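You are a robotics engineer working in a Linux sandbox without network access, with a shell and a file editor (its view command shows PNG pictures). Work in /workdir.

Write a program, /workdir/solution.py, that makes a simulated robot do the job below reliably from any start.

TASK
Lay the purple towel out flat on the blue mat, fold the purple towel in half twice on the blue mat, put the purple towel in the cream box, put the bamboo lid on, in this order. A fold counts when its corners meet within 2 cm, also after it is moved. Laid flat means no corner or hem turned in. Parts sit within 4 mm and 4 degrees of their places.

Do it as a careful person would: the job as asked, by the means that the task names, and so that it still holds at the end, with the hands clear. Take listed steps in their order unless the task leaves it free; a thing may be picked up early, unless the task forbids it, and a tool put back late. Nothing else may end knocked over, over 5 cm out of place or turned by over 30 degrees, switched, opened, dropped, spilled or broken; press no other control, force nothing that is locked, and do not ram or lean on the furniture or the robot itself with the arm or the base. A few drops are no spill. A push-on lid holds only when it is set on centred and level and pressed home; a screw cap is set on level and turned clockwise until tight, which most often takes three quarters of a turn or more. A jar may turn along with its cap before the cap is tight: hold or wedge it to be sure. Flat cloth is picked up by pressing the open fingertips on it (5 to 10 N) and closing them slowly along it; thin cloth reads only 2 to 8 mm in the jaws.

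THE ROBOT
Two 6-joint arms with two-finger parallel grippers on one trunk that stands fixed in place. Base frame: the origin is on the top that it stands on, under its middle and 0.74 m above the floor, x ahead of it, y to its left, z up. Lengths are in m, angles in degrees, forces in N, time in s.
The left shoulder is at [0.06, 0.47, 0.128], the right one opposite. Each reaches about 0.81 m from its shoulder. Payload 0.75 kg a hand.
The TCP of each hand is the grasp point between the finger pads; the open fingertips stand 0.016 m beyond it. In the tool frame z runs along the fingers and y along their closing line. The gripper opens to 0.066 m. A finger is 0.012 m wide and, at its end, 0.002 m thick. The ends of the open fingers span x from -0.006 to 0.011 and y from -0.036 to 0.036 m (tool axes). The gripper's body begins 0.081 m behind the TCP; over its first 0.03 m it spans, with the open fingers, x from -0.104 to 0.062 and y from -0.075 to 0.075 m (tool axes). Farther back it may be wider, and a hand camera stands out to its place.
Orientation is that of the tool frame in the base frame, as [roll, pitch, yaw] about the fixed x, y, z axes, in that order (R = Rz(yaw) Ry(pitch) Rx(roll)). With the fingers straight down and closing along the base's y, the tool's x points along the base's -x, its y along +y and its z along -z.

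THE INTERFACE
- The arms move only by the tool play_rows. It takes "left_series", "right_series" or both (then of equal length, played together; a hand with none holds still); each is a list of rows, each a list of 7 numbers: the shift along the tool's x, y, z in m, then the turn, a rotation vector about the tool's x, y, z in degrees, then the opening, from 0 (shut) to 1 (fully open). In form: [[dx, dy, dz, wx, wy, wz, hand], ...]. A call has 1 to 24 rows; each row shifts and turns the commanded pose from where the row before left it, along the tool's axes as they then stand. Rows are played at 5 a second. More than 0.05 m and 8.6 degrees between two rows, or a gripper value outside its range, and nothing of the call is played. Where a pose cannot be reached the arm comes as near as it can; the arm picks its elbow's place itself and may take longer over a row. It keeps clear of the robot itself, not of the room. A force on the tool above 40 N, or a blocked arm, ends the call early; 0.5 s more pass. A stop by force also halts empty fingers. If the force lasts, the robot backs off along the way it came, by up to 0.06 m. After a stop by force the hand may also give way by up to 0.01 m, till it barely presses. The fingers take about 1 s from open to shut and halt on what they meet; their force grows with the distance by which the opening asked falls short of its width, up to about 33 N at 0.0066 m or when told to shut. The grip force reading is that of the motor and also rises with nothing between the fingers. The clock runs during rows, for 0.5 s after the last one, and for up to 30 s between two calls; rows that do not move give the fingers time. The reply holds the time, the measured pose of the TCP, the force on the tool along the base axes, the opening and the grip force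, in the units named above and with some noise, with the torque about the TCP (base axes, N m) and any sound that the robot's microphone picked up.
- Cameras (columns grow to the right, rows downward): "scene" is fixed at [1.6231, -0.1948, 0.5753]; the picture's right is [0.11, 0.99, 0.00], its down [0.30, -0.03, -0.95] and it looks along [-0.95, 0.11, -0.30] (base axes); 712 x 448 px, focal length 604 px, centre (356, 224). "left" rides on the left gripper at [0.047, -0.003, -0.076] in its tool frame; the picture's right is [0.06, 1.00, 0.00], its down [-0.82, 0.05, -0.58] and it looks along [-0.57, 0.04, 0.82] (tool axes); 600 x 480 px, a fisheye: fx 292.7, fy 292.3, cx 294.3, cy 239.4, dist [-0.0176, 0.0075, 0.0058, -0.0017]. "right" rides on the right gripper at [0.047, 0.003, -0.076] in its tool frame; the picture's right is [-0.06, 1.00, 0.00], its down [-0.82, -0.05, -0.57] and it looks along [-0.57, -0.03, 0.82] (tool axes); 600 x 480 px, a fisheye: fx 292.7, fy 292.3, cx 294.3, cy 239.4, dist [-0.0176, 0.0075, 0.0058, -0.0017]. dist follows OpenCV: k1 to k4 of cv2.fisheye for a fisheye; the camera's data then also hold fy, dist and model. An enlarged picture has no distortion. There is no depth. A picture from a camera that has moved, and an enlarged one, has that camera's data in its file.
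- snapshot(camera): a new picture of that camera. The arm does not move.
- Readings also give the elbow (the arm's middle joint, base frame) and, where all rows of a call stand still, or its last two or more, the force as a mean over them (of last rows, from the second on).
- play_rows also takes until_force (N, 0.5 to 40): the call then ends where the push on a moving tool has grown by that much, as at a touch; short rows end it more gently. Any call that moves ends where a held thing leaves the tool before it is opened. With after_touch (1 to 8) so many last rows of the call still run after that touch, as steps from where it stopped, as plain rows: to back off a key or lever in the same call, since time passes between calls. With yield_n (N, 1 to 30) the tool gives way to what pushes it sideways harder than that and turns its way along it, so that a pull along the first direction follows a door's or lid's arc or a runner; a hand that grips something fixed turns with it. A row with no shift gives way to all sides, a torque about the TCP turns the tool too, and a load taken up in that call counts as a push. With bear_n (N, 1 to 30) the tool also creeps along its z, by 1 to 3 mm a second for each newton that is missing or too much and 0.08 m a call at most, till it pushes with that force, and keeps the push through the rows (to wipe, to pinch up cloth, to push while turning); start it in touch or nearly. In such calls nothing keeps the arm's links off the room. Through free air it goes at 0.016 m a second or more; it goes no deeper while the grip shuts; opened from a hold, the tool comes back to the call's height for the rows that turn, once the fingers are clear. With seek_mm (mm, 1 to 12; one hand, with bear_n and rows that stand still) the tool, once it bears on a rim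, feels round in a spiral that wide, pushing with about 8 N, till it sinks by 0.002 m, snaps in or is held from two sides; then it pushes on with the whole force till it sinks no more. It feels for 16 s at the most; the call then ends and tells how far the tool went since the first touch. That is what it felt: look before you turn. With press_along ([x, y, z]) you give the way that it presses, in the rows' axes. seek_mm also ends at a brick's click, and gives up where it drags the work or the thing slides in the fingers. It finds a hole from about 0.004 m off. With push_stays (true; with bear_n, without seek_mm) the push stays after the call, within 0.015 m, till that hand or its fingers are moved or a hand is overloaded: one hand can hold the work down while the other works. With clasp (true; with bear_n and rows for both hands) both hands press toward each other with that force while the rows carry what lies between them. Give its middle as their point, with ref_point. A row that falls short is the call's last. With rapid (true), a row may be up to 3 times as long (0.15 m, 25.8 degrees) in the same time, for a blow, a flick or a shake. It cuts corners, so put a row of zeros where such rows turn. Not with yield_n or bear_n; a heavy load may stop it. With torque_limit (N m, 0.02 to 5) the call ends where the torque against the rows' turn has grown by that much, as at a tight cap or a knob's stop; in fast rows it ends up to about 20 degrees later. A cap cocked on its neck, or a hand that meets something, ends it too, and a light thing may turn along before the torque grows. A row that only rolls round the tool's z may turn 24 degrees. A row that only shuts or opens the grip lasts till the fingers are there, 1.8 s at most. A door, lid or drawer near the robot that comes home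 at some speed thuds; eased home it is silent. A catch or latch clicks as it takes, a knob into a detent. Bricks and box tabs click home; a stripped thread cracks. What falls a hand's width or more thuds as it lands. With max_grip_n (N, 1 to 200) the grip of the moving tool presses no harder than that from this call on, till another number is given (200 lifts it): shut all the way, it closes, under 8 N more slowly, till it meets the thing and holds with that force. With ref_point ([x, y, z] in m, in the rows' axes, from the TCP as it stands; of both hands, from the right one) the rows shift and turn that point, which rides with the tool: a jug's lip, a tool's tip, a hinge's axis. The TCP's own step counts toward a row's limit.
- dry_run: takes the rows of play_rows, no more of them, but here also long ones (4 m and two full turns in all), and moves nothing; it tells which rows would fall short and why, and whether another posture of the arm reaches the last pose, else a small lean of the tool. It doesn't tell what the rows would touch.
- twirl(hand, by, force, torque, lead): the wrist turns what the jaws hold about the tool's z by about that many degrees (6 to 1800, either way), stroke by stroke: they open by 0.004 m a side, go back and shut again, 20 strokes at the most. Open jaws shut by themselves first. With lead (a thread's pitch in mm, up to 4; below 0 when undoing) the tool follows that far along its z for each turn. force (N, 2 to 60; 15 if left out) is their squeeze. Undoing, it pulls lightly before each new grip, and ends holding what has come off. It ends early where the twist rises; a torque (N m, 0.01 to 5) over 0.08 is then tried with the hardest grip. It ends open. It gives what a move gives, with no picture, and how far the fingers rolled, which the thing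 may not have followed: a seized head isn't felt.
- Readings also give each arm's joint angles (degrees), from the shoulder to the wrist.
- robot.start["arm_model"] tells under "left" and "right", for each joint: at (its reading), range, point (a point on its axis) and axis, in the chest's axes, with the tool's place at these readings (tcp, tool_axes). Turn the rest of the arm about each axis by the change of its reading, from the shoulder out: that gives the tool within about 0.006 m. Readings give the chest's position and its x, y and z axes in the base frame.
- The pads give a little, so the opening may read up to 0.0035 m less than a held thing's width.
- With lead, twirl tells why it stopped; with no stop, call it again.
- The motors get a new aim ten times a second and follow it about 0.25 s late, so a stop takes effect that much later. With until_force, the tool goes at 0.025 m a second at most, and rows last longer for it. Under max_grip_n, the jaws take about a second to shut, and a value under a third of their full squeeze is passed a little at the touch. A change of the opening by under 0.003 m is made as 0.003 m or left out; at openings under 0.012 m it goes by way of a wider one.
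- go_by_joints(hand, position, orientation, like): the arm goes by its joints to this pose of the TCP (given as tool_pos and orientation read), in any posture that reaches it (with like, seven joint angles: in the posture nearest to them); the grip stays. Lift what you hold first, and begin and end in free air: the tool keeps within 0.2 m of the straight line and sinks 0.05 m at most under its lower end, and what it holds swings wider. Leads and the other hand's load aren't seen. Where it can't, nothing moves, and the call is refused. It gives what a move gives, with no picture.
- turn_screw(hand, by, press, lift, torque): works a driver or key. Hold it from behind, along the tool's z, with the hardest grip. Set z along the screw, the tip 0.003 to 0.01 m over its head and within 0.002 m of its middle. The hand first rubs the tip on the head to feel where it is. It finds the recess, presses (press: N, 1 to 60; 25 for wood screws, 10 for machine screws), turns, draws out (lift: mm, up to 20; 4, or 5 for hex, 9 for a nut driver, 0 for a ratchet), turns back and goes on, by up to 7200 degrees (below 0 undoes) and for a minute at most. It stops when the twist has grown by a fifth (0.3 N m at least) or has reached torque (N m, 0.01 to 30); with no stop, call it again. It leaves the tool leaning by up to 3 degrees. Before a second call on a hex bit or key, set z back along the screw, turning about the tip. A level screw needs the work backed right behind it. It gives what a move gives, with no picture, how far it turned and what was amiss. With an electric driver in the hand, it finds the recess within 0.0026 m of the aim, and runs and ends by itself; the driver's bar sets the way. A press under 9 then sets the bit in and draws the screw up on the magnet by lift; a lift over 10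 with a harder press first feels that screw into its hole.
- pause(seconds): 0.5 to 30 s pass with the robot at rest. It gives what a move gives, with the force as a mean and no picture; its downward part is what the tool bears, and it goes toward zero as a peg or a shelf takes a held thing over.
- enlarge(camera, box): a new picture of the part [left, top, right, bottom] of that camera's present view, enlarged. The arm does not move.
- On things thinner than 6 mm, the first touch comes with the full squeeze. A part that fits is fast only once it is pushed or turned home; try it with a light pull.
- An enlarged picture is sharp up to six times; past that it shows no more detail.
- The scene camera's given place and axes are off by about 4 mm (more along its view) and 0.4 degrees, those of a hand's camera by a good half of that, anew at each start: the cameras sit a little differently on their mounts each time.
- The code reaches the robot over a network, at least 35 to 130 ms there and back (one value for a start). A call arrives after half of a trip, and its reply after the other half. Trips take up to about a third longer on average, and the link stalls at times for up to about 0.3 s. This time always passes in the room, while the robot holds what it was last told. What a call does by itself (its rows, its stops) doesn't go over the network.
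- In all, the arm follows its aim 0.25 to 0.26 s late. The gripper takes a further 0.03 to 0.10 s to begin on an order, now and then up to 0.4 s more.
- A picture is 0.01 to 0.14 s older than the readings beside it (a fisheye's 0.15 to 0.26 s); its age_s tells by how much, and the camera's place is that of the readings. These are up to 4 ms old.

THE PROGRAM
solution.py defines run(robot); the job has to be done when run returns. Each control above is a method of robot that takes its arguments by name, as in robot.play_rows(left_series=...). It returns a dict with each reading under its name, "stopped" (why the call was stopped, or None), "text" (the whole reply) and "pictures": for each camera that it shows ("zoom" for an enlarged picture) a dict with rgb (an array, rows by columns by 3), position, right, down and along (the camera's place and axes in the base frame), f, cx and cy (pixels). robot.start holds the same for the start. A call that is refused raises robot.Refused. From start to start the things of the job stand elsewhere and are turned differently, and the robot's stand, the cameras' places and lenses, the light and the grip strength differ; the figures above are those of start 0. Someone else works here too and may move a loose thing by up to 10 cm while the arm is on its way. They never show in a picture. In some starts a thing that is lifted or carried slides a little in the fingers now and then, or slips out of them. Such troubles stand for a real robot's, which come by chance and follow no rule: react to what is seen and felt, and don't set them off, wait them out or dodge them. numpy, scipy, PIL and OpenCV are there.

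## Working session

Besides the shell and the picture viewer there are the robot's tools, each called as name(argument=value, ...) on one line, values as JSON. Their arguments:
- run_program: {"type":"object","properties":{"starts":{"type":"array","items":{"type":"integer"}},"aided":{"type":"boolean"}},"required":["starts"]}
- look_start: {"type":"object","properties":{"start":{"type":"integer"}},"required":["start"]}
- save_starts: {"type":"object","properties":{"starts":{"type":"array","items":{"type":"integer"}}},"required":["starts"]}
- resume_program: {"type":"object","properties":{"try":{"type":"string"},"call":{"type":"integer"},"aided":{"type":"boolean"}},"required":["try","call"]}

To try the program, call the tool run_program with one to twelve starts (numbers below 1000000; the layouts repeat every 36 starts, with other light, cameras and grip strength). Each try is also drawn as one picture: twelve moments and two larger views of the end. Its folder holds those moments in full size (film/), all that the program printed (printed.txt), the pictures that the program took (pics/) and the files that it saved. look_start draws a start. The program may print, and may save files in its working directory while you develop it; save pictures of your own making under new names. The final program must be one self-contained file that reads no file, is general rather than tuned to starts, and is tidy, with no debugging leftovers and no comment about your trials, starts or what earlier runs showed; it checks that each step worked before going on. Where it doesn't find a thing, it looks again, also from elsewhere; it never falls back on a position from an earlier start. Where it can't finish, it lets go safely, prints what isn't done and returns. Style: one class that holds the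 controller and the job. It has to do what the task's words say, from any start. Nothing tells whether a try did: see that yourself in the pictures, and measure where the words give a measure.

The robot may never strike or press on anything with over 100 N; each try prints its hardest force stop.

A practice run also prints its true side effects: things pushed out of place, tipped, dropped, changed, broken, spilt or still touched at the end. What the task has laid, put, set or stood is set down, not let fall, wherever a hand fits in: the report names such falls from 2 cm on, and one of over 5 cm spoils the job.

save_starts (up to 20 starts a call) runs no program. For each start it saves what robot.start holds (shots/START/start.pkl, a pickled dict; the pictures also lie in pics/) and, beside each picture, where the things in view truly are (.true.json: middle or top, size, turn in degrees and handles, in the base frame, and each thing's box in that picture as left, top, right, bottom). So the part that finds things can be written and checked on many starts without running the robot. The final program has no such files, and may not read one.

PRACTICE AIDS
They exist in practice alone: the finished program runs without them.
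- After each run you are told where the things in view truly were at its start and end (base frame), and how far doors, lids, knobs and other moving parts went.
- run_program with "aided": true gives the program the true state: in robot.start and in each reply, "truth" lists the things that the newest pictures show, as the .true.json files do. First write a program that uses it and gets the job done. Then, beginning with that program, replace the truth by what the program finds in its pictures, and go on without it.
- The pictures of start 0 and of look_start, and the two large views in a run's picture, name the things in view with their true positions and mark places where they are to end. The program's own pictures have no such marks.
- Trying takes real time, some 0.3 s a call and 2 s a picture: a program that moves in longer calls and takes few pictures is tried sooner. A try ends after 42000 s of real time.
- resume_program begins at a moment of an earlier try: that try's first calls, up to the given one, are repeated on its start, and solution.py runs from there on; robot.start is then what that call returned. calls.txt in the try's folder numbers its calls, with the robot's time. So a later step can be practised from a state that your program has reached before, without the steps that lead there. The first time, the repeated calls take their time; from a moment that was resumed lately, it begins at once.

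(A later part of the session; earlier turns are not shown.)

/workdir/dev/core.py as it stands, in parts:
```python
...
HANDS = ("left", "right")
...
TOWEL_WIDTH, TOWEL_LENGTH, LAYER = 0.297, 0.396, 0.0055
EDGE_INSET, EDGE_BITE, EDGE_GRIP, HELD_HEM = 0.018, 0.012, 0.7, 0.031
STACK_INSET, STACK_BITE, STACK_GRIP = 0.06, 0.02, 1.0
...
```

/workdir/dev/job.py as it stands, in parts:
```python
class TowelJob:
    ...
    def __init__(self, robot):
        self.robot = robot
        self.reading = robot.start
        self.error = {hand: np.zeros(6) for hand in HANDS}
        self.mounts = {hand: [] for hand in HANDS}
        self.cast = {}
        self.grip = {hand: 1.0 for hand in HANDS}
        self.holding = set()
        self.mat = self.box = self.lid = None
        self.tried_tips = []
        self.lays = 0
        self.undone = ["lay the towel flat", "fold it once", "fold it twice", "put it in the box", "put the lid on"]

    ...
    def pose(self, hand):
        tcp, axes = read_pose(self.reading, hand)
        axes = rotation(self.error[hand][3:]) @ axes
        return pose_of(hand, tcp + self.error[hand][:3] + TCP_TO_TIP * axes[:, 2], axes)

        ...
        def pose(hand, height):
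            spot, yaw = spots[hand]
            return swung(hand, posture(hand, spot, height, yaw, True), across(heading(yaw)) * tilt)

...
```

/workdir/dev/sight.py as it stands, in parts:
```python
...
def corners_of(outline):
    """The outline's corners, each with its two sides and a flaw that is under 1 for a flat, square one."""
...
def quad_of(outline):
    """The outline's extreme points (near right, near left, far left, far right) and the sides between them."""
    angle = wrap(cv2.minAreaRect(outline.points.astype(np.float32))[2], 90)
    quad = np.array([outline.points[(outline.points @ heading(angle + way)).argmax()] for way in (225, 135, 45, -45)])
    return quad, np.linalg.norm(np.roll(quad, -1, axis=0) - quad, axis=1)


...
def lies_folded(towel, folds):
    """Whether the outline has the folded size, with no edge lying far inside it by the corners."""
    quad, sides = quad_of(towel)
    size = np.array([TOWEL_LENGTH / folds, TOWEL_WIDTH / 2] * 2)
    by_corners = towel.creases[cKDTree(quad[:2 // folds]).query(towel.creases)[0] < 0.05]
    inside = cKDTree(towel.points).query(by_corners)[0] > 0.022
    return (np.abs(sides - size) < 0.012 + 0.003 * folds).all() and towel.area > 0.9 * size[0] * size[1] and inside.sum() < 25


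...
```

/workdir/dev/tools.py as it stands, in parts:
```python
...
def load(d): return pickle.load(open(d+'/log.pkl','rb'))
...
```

```bash
cd /workdir; sed -n 301,600p dev/job.py
```

```text
        self.holding |= set(hands)
        self.move({hand: [pose(hand, 0.04 + top)] for hand in hands}, grip=0)

    def pinch_edge(self, towel, left, right):
        """Take a long edge by its two corners."""
        along = unit(right - left)
        inward = across(along) * np.sign((towel.points.mean(0) - left) @ across(along))
        self.pinch(towel, {"left": (left + EDGE_INSET * along + EDGE_BITE * inward, bearing(along)),
                           "right": (right - EDGE_INSET * along + EDGE_BITE * inward, bearing(-along))}, EDGE_GRIP)

    def move_pair(self, way, y, gap, yaws):
        """Carry both hands, a gap apart, through a list of (x, height)."""
        self.move({hand: [posture(hand, (x, y + side * gap / 2), height, yaw, height < 0.03) for x, height in way]
                   for hand, side, yaw in zip(HANDS, (1, -1), yaws)})

    def towel_place(self):
        """Where the flat towel is to lie: the x of its near edge and the y of its middle."""
        box_edge = self.box[1] + np.abs(turn(self.box[3])[1, :2]) @ CASE_HALF
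        right = max(-0.07, box_edge + 0.03, self.mat[1] - MAT_HALF[1] + 0.025)
        right = min(right, self.mat[1] + MAT_HALF[1] - 0.014 - TOWEL_LENGTH)
        return np.clip(0.2, self.mat[0] - 0.168, self.mat[0] - 0.14), right + TOWEL_LENGTH / 2

    def lay(self, way, gap, yaws):
        """Hang the towel by the held edge and draw it down on the mat, outward (way 1) or inward (-1)."""
        near, y = self.towel_place()
        end = near + TOWEL_WIDTH / 2 + way * (TOWEL_WIDTH / 2 - HELD_HEM)
        start = end - way * 0.29
        self.move_pair([((self.pose("left")[0] + start) / 2, 0.2), (start, 0.28)], y, gap, yaws)
        curve = ((0.285, 0.24), (0.18, 0.195), (0.088, 0.115), (0.02, 0.04), (0.0, 0.012))
        self.move_pair([(end - way * rest, height) for rest, height in curve], y, gap, yaws)
        self.release(HANDS, 0.5, (0, 0, 0.08))

    def spread(self, towel):
        """Lay the towel out by a long edge if one lies open; else find such an edge first."""
        edges = open_edges(towel)
        if towel.hand == "right":
            self.fetch(towel)
        elif edges and self.lays < 3:
            self.lays += 1
            _, left, right, way = min(edges, key=lambda edge: edge[0])
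            self.pinch_edge(towel, left, right)
            self.lay(way, TOWEL_LENGTH - 2 * EDGE_INSET, (-90, 90))
        else:
            self.lays = 0
            self.hang_by_tip(towel)
            self.take_tail()
            self.take_long_edge()

    def fetch(self, towel):
        """Bring the towel onto the mat from where only the right hand gets at it."""
        self.find_box()
        spot, yaw = towel.points.mean(0), self.box[3]
        if depth_in(self.box, spot) > -0.05:
            local = np.clip((spot - self.box[:2]) @ turn(yaw)[:2, :2], -CASE_HALF + [0.03, 0.07], CASE_HALF - [0.03, 0.07])
            spot = self.box[:2] + turn(yaw)[:2, :2] @ local
        self.travel({"right": posture("right", spot, 0.075, yaw)})
        self.play({"right": [[*self.pose("right"), row] for row in [1] * 23 + [0]]}, bear_n=5)
        self.holding.add("right")
        self.move({"right": [posture("right", spot, 0.42, yaw), posture("right", self.mat[:2] + [-0.05, 0.0], 0.4, 40)]}, grip=0)
        self.set_down()

    def hang_by_tip(self, towel):
        """Lift the towel by its sharpest tip, and trail its lowest corner out on the mat."""
        def merit(corner):
            tried = sum(np.linalg.norm(corner.at - tip) < 0.02 for tip in self.tried_tips)
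            stretch = max(np.linalg.norm(corner.at - SHOULDER["left"][:2]) - 0.55, 0)
            return corner.sharpness - 0.3 * corner.inward[0] - tried - 5 * stretch

        tips = [corner for corner in corners_of(towel) if np.linalg.norm(corner.at - SHOULDER["left"][:2]) > 0.17]
        far = SimpleNamespace(at=towel.points[towel.points[:, 0].argmax()], inward=np.array([-1.0, 0.0]))
        tip = max(tips, key=merit, default=far)
        self.tried_tips.append(tip.at)
        yaw = wrap(bearing(tip.inward), 180)
        self.pinch(towel, {"left": (tip.at + 0.022 * tip.inward, yaw)}, 1.0)
        lifted = (self.pose("left")[:2] + [0.3, 0.3]) / 2
        self.move({"left": [posture("left", lifted, 0.3, (yaw + 85) / 2),
                            *(posture("left", (0.3, y), 0.49, 85) for y in (0.22, 0.05))]})
        length = hanging_length(self.picture("scene"), self.pose("left")[:3])
        trail = ((0.07, 0.0), (0.21, 0.033), (0.32, 0.095), (0.38, 0.165))
        self.move({"left": [posture("left", (0.3, y), length - drop, 85) for y, drop in trail]})
        if length < 0.36:
            self.move({"left": [posture("left", (0.32, 0.44), 0.04, 85)]})
            self.release(["left"], 0.7)
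            raise Setback("the towel did not hang by a corner")

    def take_tail(self):
        """With the right hand, take the corner that lies opposite the held one, and lay the towel down by both."""
        for attempt in range(3):
            self.travel({"right": posture("right", (0.27, 0.01), 0.17, 80)})
            tail = outline_of([self.look("right")], LAYER)
            if tail is None:
                raise Setback("the towel's free corner is not in sight")
            tip = tail.points[tail.points[:, 1].argmin()]
            inward = unit(self.pose("left")[:2] - tip)
            try:
                self.pinch(tail, {"right": (tip + (0.025 + 0.005 * attempt) * inward, bearing(inward))}, 1.0)
                break
            except Setback:
                if "left" not in self.holding or attempt == 2:
                    raise
        y = self.towel_place()[1] + 0.035
        self.move_pair([(0.28, 0.24)], y, 0.36, (90, 90))
        self.move_pair([(0.16, 0.25)], y, 0.4, (90, 90))
        self.move_pair([(0.17, 0.21), (0.28, 0.16), (0.36, 0.09), (0.41, 0.02)], y, 0.4, (90, 90))
        self.release(["left"], 0.6, (0, 0.02, 0.07))

    def take_long_edge(self):
        """With the left hand, take the corner that shares a long edge with the right hand's, and lay the towel out."""
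        held = self.pose("right")[:2]
        self.travel({"left": posture("left", (0.22, held[1] + 0.3), 0.26, 0)})
        towel = outline_of([self.look("left")], LAYER)
        corners = [corner for corner in (corners_of(towel) if towel else []) if corner.flaw < 1.6
                   and 0.32 < np.linalg.norm(held - corner.at) < 0.41 and (corner.sides @ unit(held - corner.at)).max() > 0.93]
        if not corners:
            raise Setback("no long edge lies open")
        corner = min(corners, key=lambda corner: corner.flaw)
        along = unit(held - corner.at)
        spot = corner.at + EDGE_INSET * along + EDGE_BITE * across(along) * np.sign(across(along) @ corner.inward)
        self.pinch(towel, {"left": (spot, bearing(along))}, EDGE_GRIP)
        self.lay(-1, np.linalg.norm(spot - held) - 0.005, (-90, 60))

    def fold_across(self, towel):
        """Fold the far edge onto the near one, with a hand at either corner."""
        def arc(stages):
            return {hand: [swung(hand, posture(hand, starts[hand] + share * (goals[hand] - starts[hand]), height, yaws[hand]), lean * outward)
                           for share, height, lean in stages] for hand in HANDS}

        near_right, near_left, far_left, far_right = quad_of(towel)[0]
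        self.pinch_edge(towel, far_left, far_right)
        starts = {hand: self.pose(hand)[:2] for hand in HANDS}
        along = unit(near_right - near_left)
        outward = across(along)
        yaws = {"left": bearing(along), "right": bearing(-along)}
        corners = {"left": near_left + 0.018 * outward, "right": near_right + 0.018 * outward}
        offsets = {"left": HELD_HEM * outward + EDGE_INSET * along, "right": HELD_HEM * outward - EDGE_INSET * along}
        goals = {hand: corners[hand] + offsets[hand] for hand in HANDS}
        try:
            self.move(arc([(0.2, 0.06, 0), (0.6, 0.07, 5)]))
            for hand in HANDS:
                goals[hand] = corner_near(self.look(hand), corners[hand], LAYER) + offsets[hand]
            self.move(arc([(0.8, 0.052, 24)]))
            self.settle({hand: way[0] for hand, way in arc([(1, 0.02, 30)]).items()}, 0.006)
        except Setback:
            back = {hand: way for hand, way in arc([(0.5, 0.09, 0), (-0.08, 0.02, 0)]).items() if hand in self.holding}
            if back:
                self.move(back)
                self.release(list(back), 0.5)
            raise
        self.release(HANDS, 0.4, (*-0.02 * outward, 0.04))

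    def fold_along(self, towel):
        """Fold the left end onto the right one, having drawn the towel clear of the box if need be."""
        near_right, near_left, far_left, far_right = quad_of(towel)[0]
        along = unit(near_right + far_right - near_left - far_left)
        outward, yaw = across(along), bearing(across(along))
        start = near_left + STACK_INSET * unit(far_left - near_left) + EDGE_BITE * along
        room = -depth_in(self.box, near_right + np.outer([0.03, 0.09], outward)).max()
        draw = np.clip(0.045 - room, 0, 0.06)
        self.pinch(towel, {"left": (start, yaw)}, EDGE_GRIP, 2, -6)
        corner = near_right - (0.018 + draw) * along
        if draw > 0:
            start = start - draw * along
            self.move({"left": [posture("left", start, 0.04, yaw)]})
        goal = corner + STACK_INSET * outward - 0.037 * along
        self.move({"left": [posture("left", start + share * (goal - start), height, yaw)
                            for share, height in ((0.12, 0.06), (0.3, 0.11), (0.62, 0.12))]})
        goal += corner_near(self.look("left"), corner, 2 * LAYER) - corner
        self.move({"left": [posture("left", goal - back * along, height, yaw) for back, height in ((0.06, 0.08), (0.02, 0.045))]})
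        self.settle({"left": posture("left", goal, 0.028, yaw)})
        self.release(["left"], 0.4, (*0.015 * along, 0.047))

    def put_in_box(self, towel):
        """Lift the folded towel by its open end and lay it in the box, the closed end first."""
        def lay_down(middle, yaw):
            way = heading(yaw)
            side = across(way) * (TOWEL_WIDTH / 4 - STACK_INSET)
            self.move({"right": [posture("right", middle + side + ahead * way, height, yaw - 90)
                                 for ahead, height in ((0.085, 0.19), (0.025, 0.15), (-0.03, 0.09), (-0.057, 0.037))]})
            self.release(["right"], 0.4, (*-0.005 * way, 0.06))

        near_right, near_left, far_left, far_right = quad = quad_of(towel)[0]
        inward = unit(near_left + far_left - near_right - far_right)
        yaw = bearing(inward) - 90
        spot = near_right + STACK_INSET * unit(far_right - near_right) + STACK_BITE * inward
        self.find_box()
        before = self.picture("scene")
        self.pinch(towel, {"right": (spot, yaw)}, STACK_GRIP, 4, 12)
        way = heading(self.box[3])
        above = self.box[:2] + 0.085 * way + across(way) * (TOWEL_WIDTH / 4 - STACK_INSET)
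        self.move({"right": [posture("right", spot + ahead * inward, height, yaw) for ahead, height in ((0.02, 0.08), (0.07, 0.16), (0.05, 0.27))]
                   + [posture("right", above, 0.27, self.box[3] - 90)]})
        if self.box_moved(before):
            self.move({"right": [posture("right", quad.mean(0) + 0.085 * inward, 0.27, yaw)]})
            lay_down(quad.mean(0), yaw + 90)
            raise Setback("the box was moved")
        lay_down(self.box[:2], self.box[3])
        view = self.find_box()
        towel = outline_of([view], 0.004 + 4 * LAYER)
        if towel is None or depth_in(self.box, towel.points).min() < -0.002:
            raise Setback("the towel does not lie inside the box")
        if (np.abs(quad_of(towel)[1] - [TOWEL_WIDTH / 2, TOWEL_LENGTH / 2] * 2) > 0.022).any():
            raise Setback("the folds came apart in the box")

    # ------------------------------------------------------------ the lid

    def close_box(self):
        for _ in range(6):
            try:
                self.put_lid_on()
                return
            except Setback as problem:
                print(f"Trying again: {problem}.")
                self.recover()
        raise Setback("the lid does not go on")

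    def put_lid_on(self):
        self.find_box()
        over_box = posture("right", self.box[:2], 0.105, self.box[3])
        self.travel({"right": over_box})
        self.box, hits = fit_box(self.look("right"), self.box, 2.0)
        if np.sort(hits)[1] < 0.3:
            raise Setback("the box is not where it was")
        error, before = self.error["right"].copy(), self.picture("scene")
        lid, _ = self.find_case(self.lid, PLATE + PLUG, (0.6, 0.4, -1), fit_lid)
        self.lid = self.take_lid(lid)
        self.lid_error, self.error["right"] = self.error["right"], error
        self.move({"right": [over_box]})
        if self.box_moved(before, self.lid):
            raise Setback("the box was moved")
        self.seat_lid()
        self.move({"right": [over_box]})
        lid, hits = fit_lid(self.look("right", None), self.box + [0, 0, PLATE, 0, 0, 0])
        off = lid - self.box
        if np.sort(hits)[1] < 0.3 or off[2] > PLATE + 0.0035 or np.linalg.norm(off[4:]) > 1.2:
            self.take_lid(self.find_case(self.box, RIM_HEIGHT + PLATE, (0.6, 0.4, -1), fit_lid)[0])
            raise Setback("the lid did not sink into its seat")

    def take_lid(self, lid):
        """Grip the knob and lift the lid; gives the pose that it had."""
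        self.travel({"right": lid + [0, 0, 0.06, 0, 0, 0]})
        lid, hits = fit_lid(self.look("right", None), lid)
        if np.sort(hits)[1] < 0.3:
            raise Setback("the lid is not where it was")
        self.settle({"right": lid + [0, 0, 0.007, 0, 0, 0]})
        self.play({"right": [[*self.pose("right"), 0]]})
        if not 0.015 < self.reading["right_opening"] < 0.034:
            raise Setback("the fingers missed the knob")
        self.holding.add("right")
        self.knob_offset = (lid - self.pose("right"))[:2] @ heading(lid[3])
        self.move({"right": [np.array([*lid[:2], 0.105, lid[3], 0, 0])]}, step=0.03)
        return lid

    def held_lid(self):
        """A function that gives the hand's pose for a pose of the lid, as the lid now sits in the fingers."""
        hand = self.pose("right")
        guess = hand + [*self.knob_offset * heading(hand[3]), -0.007, 0, 0, 0]
        view = self.look("right", None)
        lid, hits = fit_rectangle(view, view.red - view.blue, CASE_HALF, guess,
                                  np.array([0.001, 0.001, 0.005, 3, 4, 4]), (0.025, 0.01, 0.004), 0.02)
        if np.sort(hits)[1] < 0.15:
            raise Setback("the lid cannot be made out in the hand")
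        offset, twist = (hand - lid)[:3] @ axes_of(lid), axes_of(lid).T @ axes_of(hand)
        return lambda goal: pose_of("right", goal[:3] + axes_of(goal) @ offset, axes_of(goal) @ twist)

    def seat_lid(self):
        """Dip one corner of the plug into the box, slide it against the walls, and let the lid down level."""
        hand_for = self.held_lid()
        diagonal = heading(self.box[3]) + across(heading(self.box[3]))

        def over_seat(shift, rise, slant):
            return hand_for(self.box + [*shift * diagonal, PLATE + rise, 0, *slant * diagonal])

        dipped = OPENING_HALF.sum() * np.tan(np.radians(4)) + PLUG - 0.004
        self.move({"right": [over_seat(0.005, dipped + 0.012, 4)]})
        self.settle({"right": over_seat(0.005, dipped, 4)}, 0.002)
        self.move({"right": [over_seat(-0.005, dipped, 4)]})
        self.move({"right": [over_seat(-0.004, -0.001, 0)]}, step=0.006)
        self.release(["right"], 1.0, (0, 0, 0.035))

    def put_lid_back(self):
        now = self.pose("right")
        self.move({"right": [np.array([*now[:2], 0.115, now[3], 0, 0])]})
        self.error["right"] = self.lid_error
        self.move({"right": [self.lid + [0, 0, rise, 0, 0, 0] for rise in (0.1, 0.03)]})
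        self.settle({"right": self.lid + [0, 0, 0.008, 0, 0, 0]}, 0.004)
        self.release(["right"], 1.0)


def run(robot):
    TowelJob(robot).run()
```

```bash
cd /workdir; cat dev/devjob.py; echo ------; cat dev/tools.py; echo -----; cat dev/t_chk.py; ls runs
```

```text
import os, sys, time, pickle, re
np.set_printoptions(precision=4, suppress=True, linewidth=220)
START = int(re.search(r'start(\d+)', os.getcwd()).group(1))
LOG = open('log.txt', 'w', buffering=1)
def say(*a): print(*a, file=LOG)
class Spy:
    def __init__(s, robot):
        s._r = robot; s.start = robot.start; s.Refused = robot.Refused; s.n = 0; s.truth = robot.start.get('truth'); s.calls = []; s.tag = ''
    def __getattr__(s, name):
        def f(**k):
            t = time.time(); r = getattr(s._r, name)(**k); s.n += 1
            if r.get('truth'): s.truth = r['truth']
            s.calls.append((name, k, {a: b for a, b in r.items() if a not in ('pictures', 'text')}))
            if name == 'play_rows':
                hs = [h for h in HANDS if h + '_series' in k]
                say(f'#{s.n} t{r["t"]} w{time.time()-t:.0f} n{len(k[hs[0]+"_series"])}', *[f"|{h[0]} {r[h+'_tool_pos']} {r[h+'_orientation']} F{r[h+'_contact_force']} o{r[h+'_opening']} g{r[h+'_finger_force']}" for h in hs], (r['stopped'] or '')[:90],
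                    *[l[:200] for l in r['text'].split('\n') if 'reach' in l or 'sound' in l or 'hear' in l])
            return r
        return f
class Dev(TowelJob):
    def __init__(s, robot):
        super().__init__(Spy(robot)); s.views = []
    def thing(s, name='purple towel'):
        return [t for t in s.robot.truth if t['name'] == name][-1]
    def corners(s): return np.array(s.thing()['own_corners'])
    def tw(s, tag=''):
        try: t = s.thing()
        except Exception: return
        say('   TOWEL', tag, t['own_corners'], 'open', t['lies_open'], 'top', t['top_z'], {k: v for k, v in t.items() if k not in ('own_corners', 'lies_open', 'top_z', 'corners', 'name', 'box')})
    def look(s, hand, *a, **k):
        v = super().look(hand, *a, **k)
        say(f'#{s.robot.n} look', hand, len(s.views), v.exact, np.round(getattr(v, 'fit', 0), 2), (s.error[hand][:3] * 1000).round(1), np.degrees(s.error[hand][3:]).round(1), 'pose', s.pose(hand).round(3))
        s.keep(hand, v); return v
    def keep(s, name, v):
        s.views.append(dict(name=name, call=s.robot.n, rgb=v.rgb, at=v.at, axes=v.axes, focal=v.focal, centre=v.centre, fisheye=v.fisheye, cast=s.cast.get(name, (0, 0)), truth=s.robot.truth,
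                            poses={h: s.pose(h) for h in HANDS}, mat=s.mat, reading={a: b for a, b in s.reading.items() if a not in ('pictures', 'text')}, error={h: s.error[h].copy() for h in HANDS}))
    def scene(s):
        v = s.picture('scene'); say(f'#{s.robot.n} scene', len(s.views)); s.keep('scene', v); return v
    def state(s): return {k: v for k, v in vars(s).items() if k not in ('robot', 'views', 'reading')}
    def mark(s, name):
        say('MARK', name, s.robot.n); pickle.dump(s.state(), open(f'state_{name}.pkl', 'wb'))
    def save(s): pickle.dump((s.views, s.robot.calls), open('log.pkl', 'wb'))
def run(robot):
    j = Dev(robot)
    try: experiment(j)
    except Exception:
        import traceback; traceback.print_exc(); traceback.print_exc(file=LOG)
    j.save()
------
exec(open('/workdir/dev/core.py').read())
exec('def sheet'+open('/workdir/dev/cam.py').read().split('def sheet')[1])
import pickle,glob,os,re,sys,time
np.set_printoptions(precision=4,suppress=True,linewidth=200)
def runs(n): return sorted(glob.glob(f'/workdir/runs/{int(n):03d}_*'),key=lambda s:int(re.search(r'start(\d+)',s).group(1)))
def load(d): return pickle.load(open(d+'/log.pkl','rb'))
def toview(e):
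    pic=dict(rgb=e['rgb'],position=e['at'],right=e['axes'][:,0],down=e['axes'][:,1],along=e['axes'][:,2],f=e['focal'][0],fy=e['focal'][1],cx=e['centre'][0],cy=e['centre'][1])
    if e['fisheye'] is not None: pic.update(model='fisheye',dist=e['fisheye'])
    return make_view(pic,e['cast'])
def label(im,t):
    im=np.ascontiguousarray(im); cv2.putText(im,str(t),(4,16),0,.55,(0,0,0),3); cv2.putText(im,str(t),(4,16),0,.55,(255,255,0),1); return im
def topv(v,x0=.08,x1=.6,y0=-.2,y1=.62,res=.0015,z=.003,img=None):
    X,Y=np.meshgrid(np.arange(x0,x1,res),np.arange(y0,y1,res),indexing='ij')
    return sample(v.rgb if img is None else img,project(v,np.stack([X,Y,0*X+z],-1))).astype(np.uint8)
def crop(v,c=(.33,.2,.15),half=.36,size=(400,300)):
    q=project(v,np.array(c)); s=half*v.focal[0]/np.linalg.norm(v.at-c)
    k=size[0]/(2*s); M=np.array([[k,0,size[0]/2-k*q[0]],[0,k,size[1]/2-k*q[1]]])
    return cv2.warpAffine(v.rgb,M,size,flags=cv2.INTER_CUBIC)
def tcorners(e):
    t=[t for t in (e['truth'] or []) if t['name']=='purple towel']
    return np.array(t[0]['own_corners']) if t else None
-----
exec(open('/workdir/dev/tools.py').read()); exec(open('/workdir/dev/sight.py').read())
for d in runs(8):
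    V,C=load(d)
    print(d[-1],'hang',hanging_length(toview({**V[5],'cast':colour_cast(toview({**V[5],'cast':(0,0)}))}),V[5]['poses']['left'][:3]).round(3),(V[5]['poses']['left'][2]-tcorners(V[5])[:,2].min()).round(3))
    for old,new in ((6,8),(11,12),(15,17),(15,18),(22,24),(22,25)):
        if new>=len(V): continue
        o,n=outline_of([toview(V[old])],.005),outline_of([toview(V[new])],.005); s=shift_between(o,n,V[new]['poses'][V[new]['name']][:2])
        print(None if s is None else (s*1000).round(1),end=' ')
    if len(V)>31:
        v=toview(V[31]); t=outline_of([v],.011); t.creases=creases_of(v,.011); print('\n   strip',quad_of(t)[1],t.area,lies_folded(t,1),tcorners(V[31])[:,:2].ravel())
V,C=load(runs(10)[0])
for i,z in ((7,.022),(9,.022),(20,.026)):
    v=toview(V[i]); t=outline_of([v],z); t.creases=creases_of(v,z); print('stack',*quad_of(t),t.area,lies_folded(t,2),tcorners(V[i]))
003_start0
004_start0
004_start3
004_start5
005_start0
005_start1
005_start2
005_start3
005_start4
005_start5
005_start6
005_start9
006_start0
006_start1
006_start2
006_start3
006_start4
006_start5
007_start0
007_start1
007_start2
007_start3
008_start0
008_start1
008_start2
008_start3
008_start4
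008_start5
009_start5
010_start5
011_start10
011_start11
011_start12
011_start13
011_start14
011_start15
011_start16
011_start17
```

```bash
cd /workdir; python - <<'E'
import re
p='dev/job.py'; s=open(p).read()
s=s.replace("""        self.mat = self.box = self.lid = None
""","""        self.mat = self.box = self.lid = None
        self.lid_error, self.knob_offset = np.zeros(6), 0.0
""")
s=s.replace("""        if (np.abs(quad_of(towel)[1] - [TOWEL_WIDTH / 2, TOWEL_LENGTH / 2] * 2) > 0.022).any():""","""        if (np.abs(quad_of(towel)[1] - [*FOLDED[2][::-1]] * 2) > 0.022).any():""")
open(p,'w').write(s)
p='dev/core.py'; s=open(p).read()
s=s.replace("""EDGE_INSET, EDGE_BITE""","""FOLDED = {1: (0.393, 0.143), 2: (0.189, 0.142)}
EDGE_INSET, EDGE_BITE""",1)
open(p,'w').write(s)
p='dev/sight.py'; s=open(p).read()
s=s.replace("size = np.array([TOWEL_LENGTH / folds, TOWEL_WIDTH / 2] * 2)","size = np.array(FOLDED[folds] * 2)")
s=s.replace("(np.abs(sides - size) < 0.012 + 0.003 * folds).all()","(np.abs(sides - size) < 0.008 + 0.004 * folds).all()")
open(p,'w').write(s)
E
cat > dev/devjob.py <<'E'


import os, sys, time, pickle, re, traceback
np.set_printoptions(precision=4, suppress=True, linewidth=220)
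START = int(re.search(r'start(\d+)', os.getcwd()).group(1))
LOG = open('log.txt', 'w', buffering=1)
def say(*a): print(*a, file=LOG)
_print = print
def print(*a, **k):
    _print(*a, **k)
    if 'file' not in k: _print('PRINT', *a, file=LOG)
def r3(a, n=3): return np.round(np.asarray(a, float), n).tolist()
class Spy:
    def __init__(s, robot, n=0):
        s._r = robot; s.start = robot.start; s.Refused = robot.Refused; s.n = n; s.truth = robot.start.get('truth'); s.calls = []; s.t = robot.start.get('t', 0); s.known = {}
    def __getattr__(s, name):
        def f(**k):
            t = time.time()
            try: r = getattr(s._r, name)(**k)
            except s.Refused as e:
                say('REFUSED', name, e); raise
            s.n += 1; s.t = r.get('t', s.t)
            if r.get('truth'):
                s.truth = r['truth']
                for th in r['truth']: s.known[th['name']] = th
            s.calls.append((name, k, {a: b for a, b in r.items() if a not in ('pictures', 'text')}))
            if name == 'play_rows':
                hs = [h for h in HANDS if h + '_series' in k]
                say(f'    #{s.n} t{r["t"]} w{time.time()-t:.0f} n{len(k[hs[0]+"_series"])}', *[f"|{h[0]} {r[h+'_tool_pos']} {r[h+'_orientation']} F{r[h+'_contact_force']} o{r[h+'_opening']} g{r[h+'_finger_force']}" for h in hs], (r['stopped'] or '')[:90],
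                    *[l[:200] for l in r['text'].split('\n') if 'reach' in l or 'sound' in l or 'hear' in l])
            return r
        return f
class Dev(TowelJob):
    def __init__(s, robot, n=0):
        super().__init__(Spy(robot, n)); s.views = []; s.notes = []
    def tw(s):
        t = s.robot.known.get('purple towel')
        return '' if t is None else f"corners {r3(t['own_corners'])} open {t.get('lies_open')}"
    def picture(s, camera):
        v = super().picture(camera)
        if camera == 'scene':
            say(f'    #{s.robot.n} scene v{len(s.views)}'); s.keep('scene', v)
        return v
    def look(s, hand, *a, **k):
        t = time.process_time()
        v = super().look(hand, *a, **k)
        say(f'    #{s.robot.n} look', hand, f'v{len(s.views)}', v.exact, (s.error[hand][:3] * 1000).round(1), np.degrees(s.error[hand][3:]).round(1), 'pose', s.pose(hand).round(3), f'cpu {time.process_time()-t:.1f}')
        s.keep(hand, v); return v
    def keep(s, name, v):
        s.views.append(dict(name=name, call=s.robot.n, step=getattr(s, '_step', ''), rgb=v.rgb, at=v.at.copy(), axes=v.axes, focal=v.focal, centre=v.centre, fisheye=v.fisheye, cast=s.cast.get(name, (0, 0)), truth=s.robot.truth,
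                            poses={h: s.pose(h) for h in HANDS}, mat=None if s.mat is None else s.mat.copy(), box=s.box, reading={a: b for a, b in s.reading.items() if a not in ('pictures', 'text')}, error={h: s.error[h].copy() for h in HANDS}))
    def state(s): return {k: v for k, v in vars(s).items() if k not in ('robot', 'views', 'reading', 'notes')}
    def progress(s, towel, *a):
        r = super().progress(towel, *a)
        quad, sides = quad_of(towel)
        say('  PROGRESS', a, '->', r, 'quad', r3(quad), 'sides', r3(sides), 'area', round(towel.area, 4), 'unseen', int(towel.unseen.sum()), 'creases', len(towel.creases), 'flaws', r3([c.flaw for c in corners_of(towel)], 1))
        say('  TRUTH', s.tw())
        s.notes.append(('towel', s.robot.n, len(s.views), towel, r))
        return r
    def save(s): pickle.dump((s.views, s.robot.calls), open('log.pkl', 'wb')); pickle.dump(s.notes, open('notes.pkl', 'wb'))
def _logged(name):
    def f(s, *a, **k):
        say(f'STEP {name} at #{s.robot.n} t{s.robot.t} v{len(s.views)}')
        os.makedirs('states', exist_ok=True); pickle.dump((s.state(), a), open(f'states/{s.robot.n}_{name}.pkl', 'wb'))
        before, s._step = getattr(s, '_step', ''), name
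        try: return getattr(TowelJob, name)(s, *a, **k)
        except Setback as e:
            say(f'SETBACK in {name}: {e}'); raise
        finally:
            s._step = before
            if name in ('find_box', 'put_lid_on', 'take_lid', 'seat_lid'):
                say('  BOX', r3(s.box, 4) if s.box is not None else None, 'lid', r3(s.lid, 4) if s.lid is not None else None, [(n, {k: v for k, v in t.items() if k in ('centre', 'middle', 'turn', 'turn_deg', 'yaw', 'tilt')}) for n, t in s.robot.known.items() if 'box' in n or 'lid' in n])
            if name in ('spread', 'fold_across', 'fold_along', 'put_in_box', 'put_lid_on'): s.save()
    return f
for _n in 'find_mat find_box survey spread fetch hang_by_tip take_tail take_long_edge lay fold_across fold_along put_in_box put_lid_on take_lid seat_lid put_lid_back recover'.split():
    if hasattr(TowelJob, _n): setattr(Dev, _n, _logged(_n))
def run(robot):
    j = Dev(robot)
    try: experiment(j)
    except Exception:
        traceback.print_exc(); traceback.print_exc(file=LOG)
    say('END', j.robot.t); j.save()
def experiment(j): j.run()
E
cat > dev/mk.sh <<'E'
#!/bin/bash
# mk.sh clean | dev [extra]
cd /workdir
if [ "$1" = clean ]; then cat dev/core.py dev/sight.py dev/job.py > solution.py; else cat dev/core.py dev/sight.py dev/job.py dev/devjob.py $2 > solution.py; fi
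python -m py_compile solution.py && python -m pyflakes solution.py 2>/dev/null | head
E
chmod +x dev/mk.sh; dev/mk.sh dev
python - <<'E'
import pickle,glob
V,C=pickle.load(open(glob.glob('/workdir/runs/011_start10')[0]+'/log.pkl','rb'))
for t in V[0]['truth']: print({k:v for k,v in t.items()})
print(C[0][0],C[0][2].keys())
E
```

```text
{'name': 'purple towel', 'centre': [0.308, 0.438, 0.022], 'corners': [[0.343, 0.313, 0.012], [0.42, 0.476, 0.012], [0.21, 0.56, 0.009], [0.197, 0.419, 0.022]], 'top_z': 0.087, 'own_corners': [[0.32, 0.36, 0.003], [0.42, 0.476, 0.012], [0.198, 0.51, 0.003], [0.344, 0.369, 0.051]], 'lies_open': 0.3}
{'name': 'blue mat', 'top': [0.335, 0.105, 0.0], 'size': [0.46, 0.37], 'yaw': 90.0}
{'name': 'cream box', 'top': [0.286, -0.207, 0.005], 'size': [0.184, 0.234], 'yaw': 109.0}
{'name': 'cream box', 'centre': [0.286, -0.207, 0.028], 'size': [0.198, 0.248, 0.055], 'yaw': 109.0, 'tilt': 0, 'foot_top_z': [0.0, 0.055]}
{'name': 'bamboo lid', 'centre': [0.302, -0.488, 0.017], 'size': [0.198, 0.248, 0.034], 'yaw': 92.0, 'tilt': 0, 'foot_top_z': [0.0, 0.034]}
snapshot dict_keys(['stopped', 'taken', 'truth'])
```

run_program(starts=[18,19,20,21], aided=true)

```text
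start 18: the program ran to its end; ended at 384 s after 254 calls; force stops 2, the hardest at 46 N; side effects: none; picture: runs/012_start18/film.png
truly, at the start (base frame, m): purple towel middle [0.403, 0.353, 0.026], its own corners [[0.406, 0.274, 0.003], [0.497, 0.401, 0.008], [0.322, 0.37, 0.005], [0.464, 0.279, 0.039]], 22% lying open; blue mat top [0.385, 0.055, 0.0], turned 90.0 degrees; cream box top [0.379, -0.269, 0.005], turned 84.0 degrees; cream box middle [0.379, -0.269, 0.028], turned 84.0 degrees; bamboo lid middle [0.385, -0.528, 0.017], turned 97.0 degrees; mirror pan middle [0.319, 0.25, -0.172], turned 90.0 degrees; lamp cover board middle [0.245, 0.25, -0.187], turned 90.0 degrees
truly, at the end (base frame, m): purple towel middle [0.346, -0.259, 0.019], its own corners [[0.264, -0.196, 0.048], [0.267, -0.187, 0.053], [0.274, -0.185, 0.049], [0.265, -0.182, 0.03]], 25% lying open; blue mat top [0.385, 0.055, 0.0], turned 90.0 degrees; cream box top [0.374, -0.275, 0.005], turned 84.0 degrees; cream box middle [0.374, -0.275, 0.028], turned 84.0 degrees; bamboo lid middle [0.386, -0.259, 0.072], turned 83.0 degrees; lamp tube board middle [0.245, -0.36, -0.183], turned 90.0 degrees
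Trying again: stopped in row 1 (right hand): the force on the tool passed its limit at 43 N (the readings are from after the stop); the commanded pose is now the measured one.
Trying again: stopped in row 1 (right hand): the force on the tool passed its limit at 46 N (the readings are from after the stop); the commanded pose is now the measured one.
Trying again: the lid cannot be made out in the hand.
Trying again: the lid is not where it was.
Trying again: the box or the lid is not in sight.
Trying again: the box or the lid is not in sight.
Stopped: the lid does not go on.
Not done: put the lid on.

start 19: the program ran to its end; ended at 750 s after 421 calls; force stops 1, the hardest at 42 N; side effects: none; picture: runs/012_start19/film.png
truly, at the start (base frame, m): purple towel middle [0.395, 0.393, 0.022], its own corners [[0.377, 0.313, 0.003], [0.508, 0.388, 0.01], [0.311, 0.474, 0.003], [0.404, 0.314, 0.048]], 28% lying open; blue mat top [0.385, 0.055, 0.0], turned 90.0 degrees; cream box top [0.355, -0.268, 0.005], turned 83.0 degrees; cream box middle [0.355, -0.268, 0.028], turned 83.0 degrees; bamboo lid middle [0.369, -0.525, 0.017], turned 96.0 degrees; lamp cover board middle [0.245, 0.25, -0.187], turned 90.0 degrees
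truly, at the end (base frame, m): purple towel middle [0.355, 0.071, 0.003], its own corners [[0.212, 0.27, 0.003], [0.207, -0.129, 0.003], [0.504, -0.126, 0.003], [0.507, 0.266, 0.005]], 100% lying open; blue mat top [0.385, 0.055, 0.0], turned 90.0 degrees; cream box top [0.36, -0.267, 0.005], turned 86.0 degrees; cream box middle [0.36, -0.267, 0.028], turned 86.0 degrees; bamboo lid middle [0.369, -0.525, 0.017], turned 96.0 degrees; lamp tube board middle [0.245, -0.36, -0.183], turned 90.0 degrees
Trying again: a hand does not get to its place.
While clearing the hands: a hand does not get to its place.
Trying again: no long edge lies open.
Trying again: no long edge lies open.
Trying again: no long edge lies open.
Trying again: no long edge lies open.
Trying again: stopped in row 2 (right hand): the force on the tool passed its limit at 42 N (the readings are from after the stop); the commanded pose is now the measured one.
Trying again: the load slipped out of the fingers.
Stopped: the towel does not come to lie as it should.
Not done: lay the towel flat, fold it once, fold it twice, put it in the box, put the lid on.

start 20: the program ran to its end; ended at 738 s after 425 calls; force stops 0; side effects: none; picture: runs/012_start20/film.png
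truly, at the start (base frame, m): purple towel middle [0.372, 0.386, 0.024], its own corners [[0.365, 0.313, 0.003], [0.477, 0.413, 0.015], [0.262, 0.468, 0.003], [0.398, 0.307, 0.054]], 24% lying open; blue mat top [0.385, 0.055, 0.0], turned 90.0 degrees; cream box top [0.327, -0.303, 0.005], turned 89.0 degrees; cream box middle [0.327, -0.303, 0.028], turned 89.0 degrees; bamboo lid middle [0.387, -0.525, 0.017], turned 89.0 degrees
truly, at the end (base frame, m): purple towel middle [0.292, -0.006, 0.012], its own corners [[0.218, -0.101, 0.009], [0.216, -0.103, 0.017], [0.225, -0.082, 0.027], [0.225, -0.109, 0.004]], 27% lying open; blue mat top [0.385, 0.055, 0.0], turned 90.0 degrees; cream box top [0.327, -0.303, 0.005], turned 89.0 degrees; cream box middle [0.327, -0.303, 0.028], turned 89.0 degrees; bamboo lid middle [0.387, -0.525, 0.017], turned 89.0 degrees
Trying again: no long edge lies open.
Trying again: the towel does not lie inside the box.
Trying again: the towel did not hang by a corner.
Trying again: no long edge lies open.
Trying again: no long edge lies open.
Stopped: the towel does not come to lie as it should.
Not done: fold it twice, put it in the box, put the lid on.

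start 21: the program ran to its end; ended at 380 s after 231 calls; force stops 0; side effects: none; picture: runs/012_start21/film.png
truly, at the start (base frame, m): purple towel middle [0.402, 0.505, 0.025], its own corners [[0.378, 0.43, 0.003], [0.506, 0.512, 0.005], [0.297, 0.595, 0.003], [0.413, 0.42, 0.053]], 22% lying open; blue mat top [0.385, 0.155, 0.0], turned 90.0 degrees; cream box top [0.336, -0.203, 0.005], turned 89.0 degrees; cream box middle [0.336, -0.203, 0.028], turned 89.0 degrees; bamboo lid middle [0.358, -0.424, 0.017], turned 88.0 degrees
truly, at the end (base frame, m): purple towel middle [0.31, -0.194, 0.019], its own corners [[0.22, -0.13, 0.035], [0.22, -0.138, 0.053], [0.231, -0.123, 0.033], [0.22, -0.12, 0.022]], 25% lying open; blue mat top [0.385, 0.155, 0.0], turned 90.0 degrees; cream box top [0.336, -0.202, 0.005], turned 89.0 degrees; cream box middle [0.336, -0.202, 0.028], turned 89.0 degrees; bamboo lid middle [0.361, -0.401, 0.017], turned 89.0 degrees
Trying again: the box was moved.
Trying again: the lid is not where it was.
Trying again: the box was moved.
Trying again: the lid is not where it was.
Trying again: the lid is not where it was.
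Trying again: the lid is not where it was.
Stopped: the lid does not go on.
Not done: put the lid on.
```

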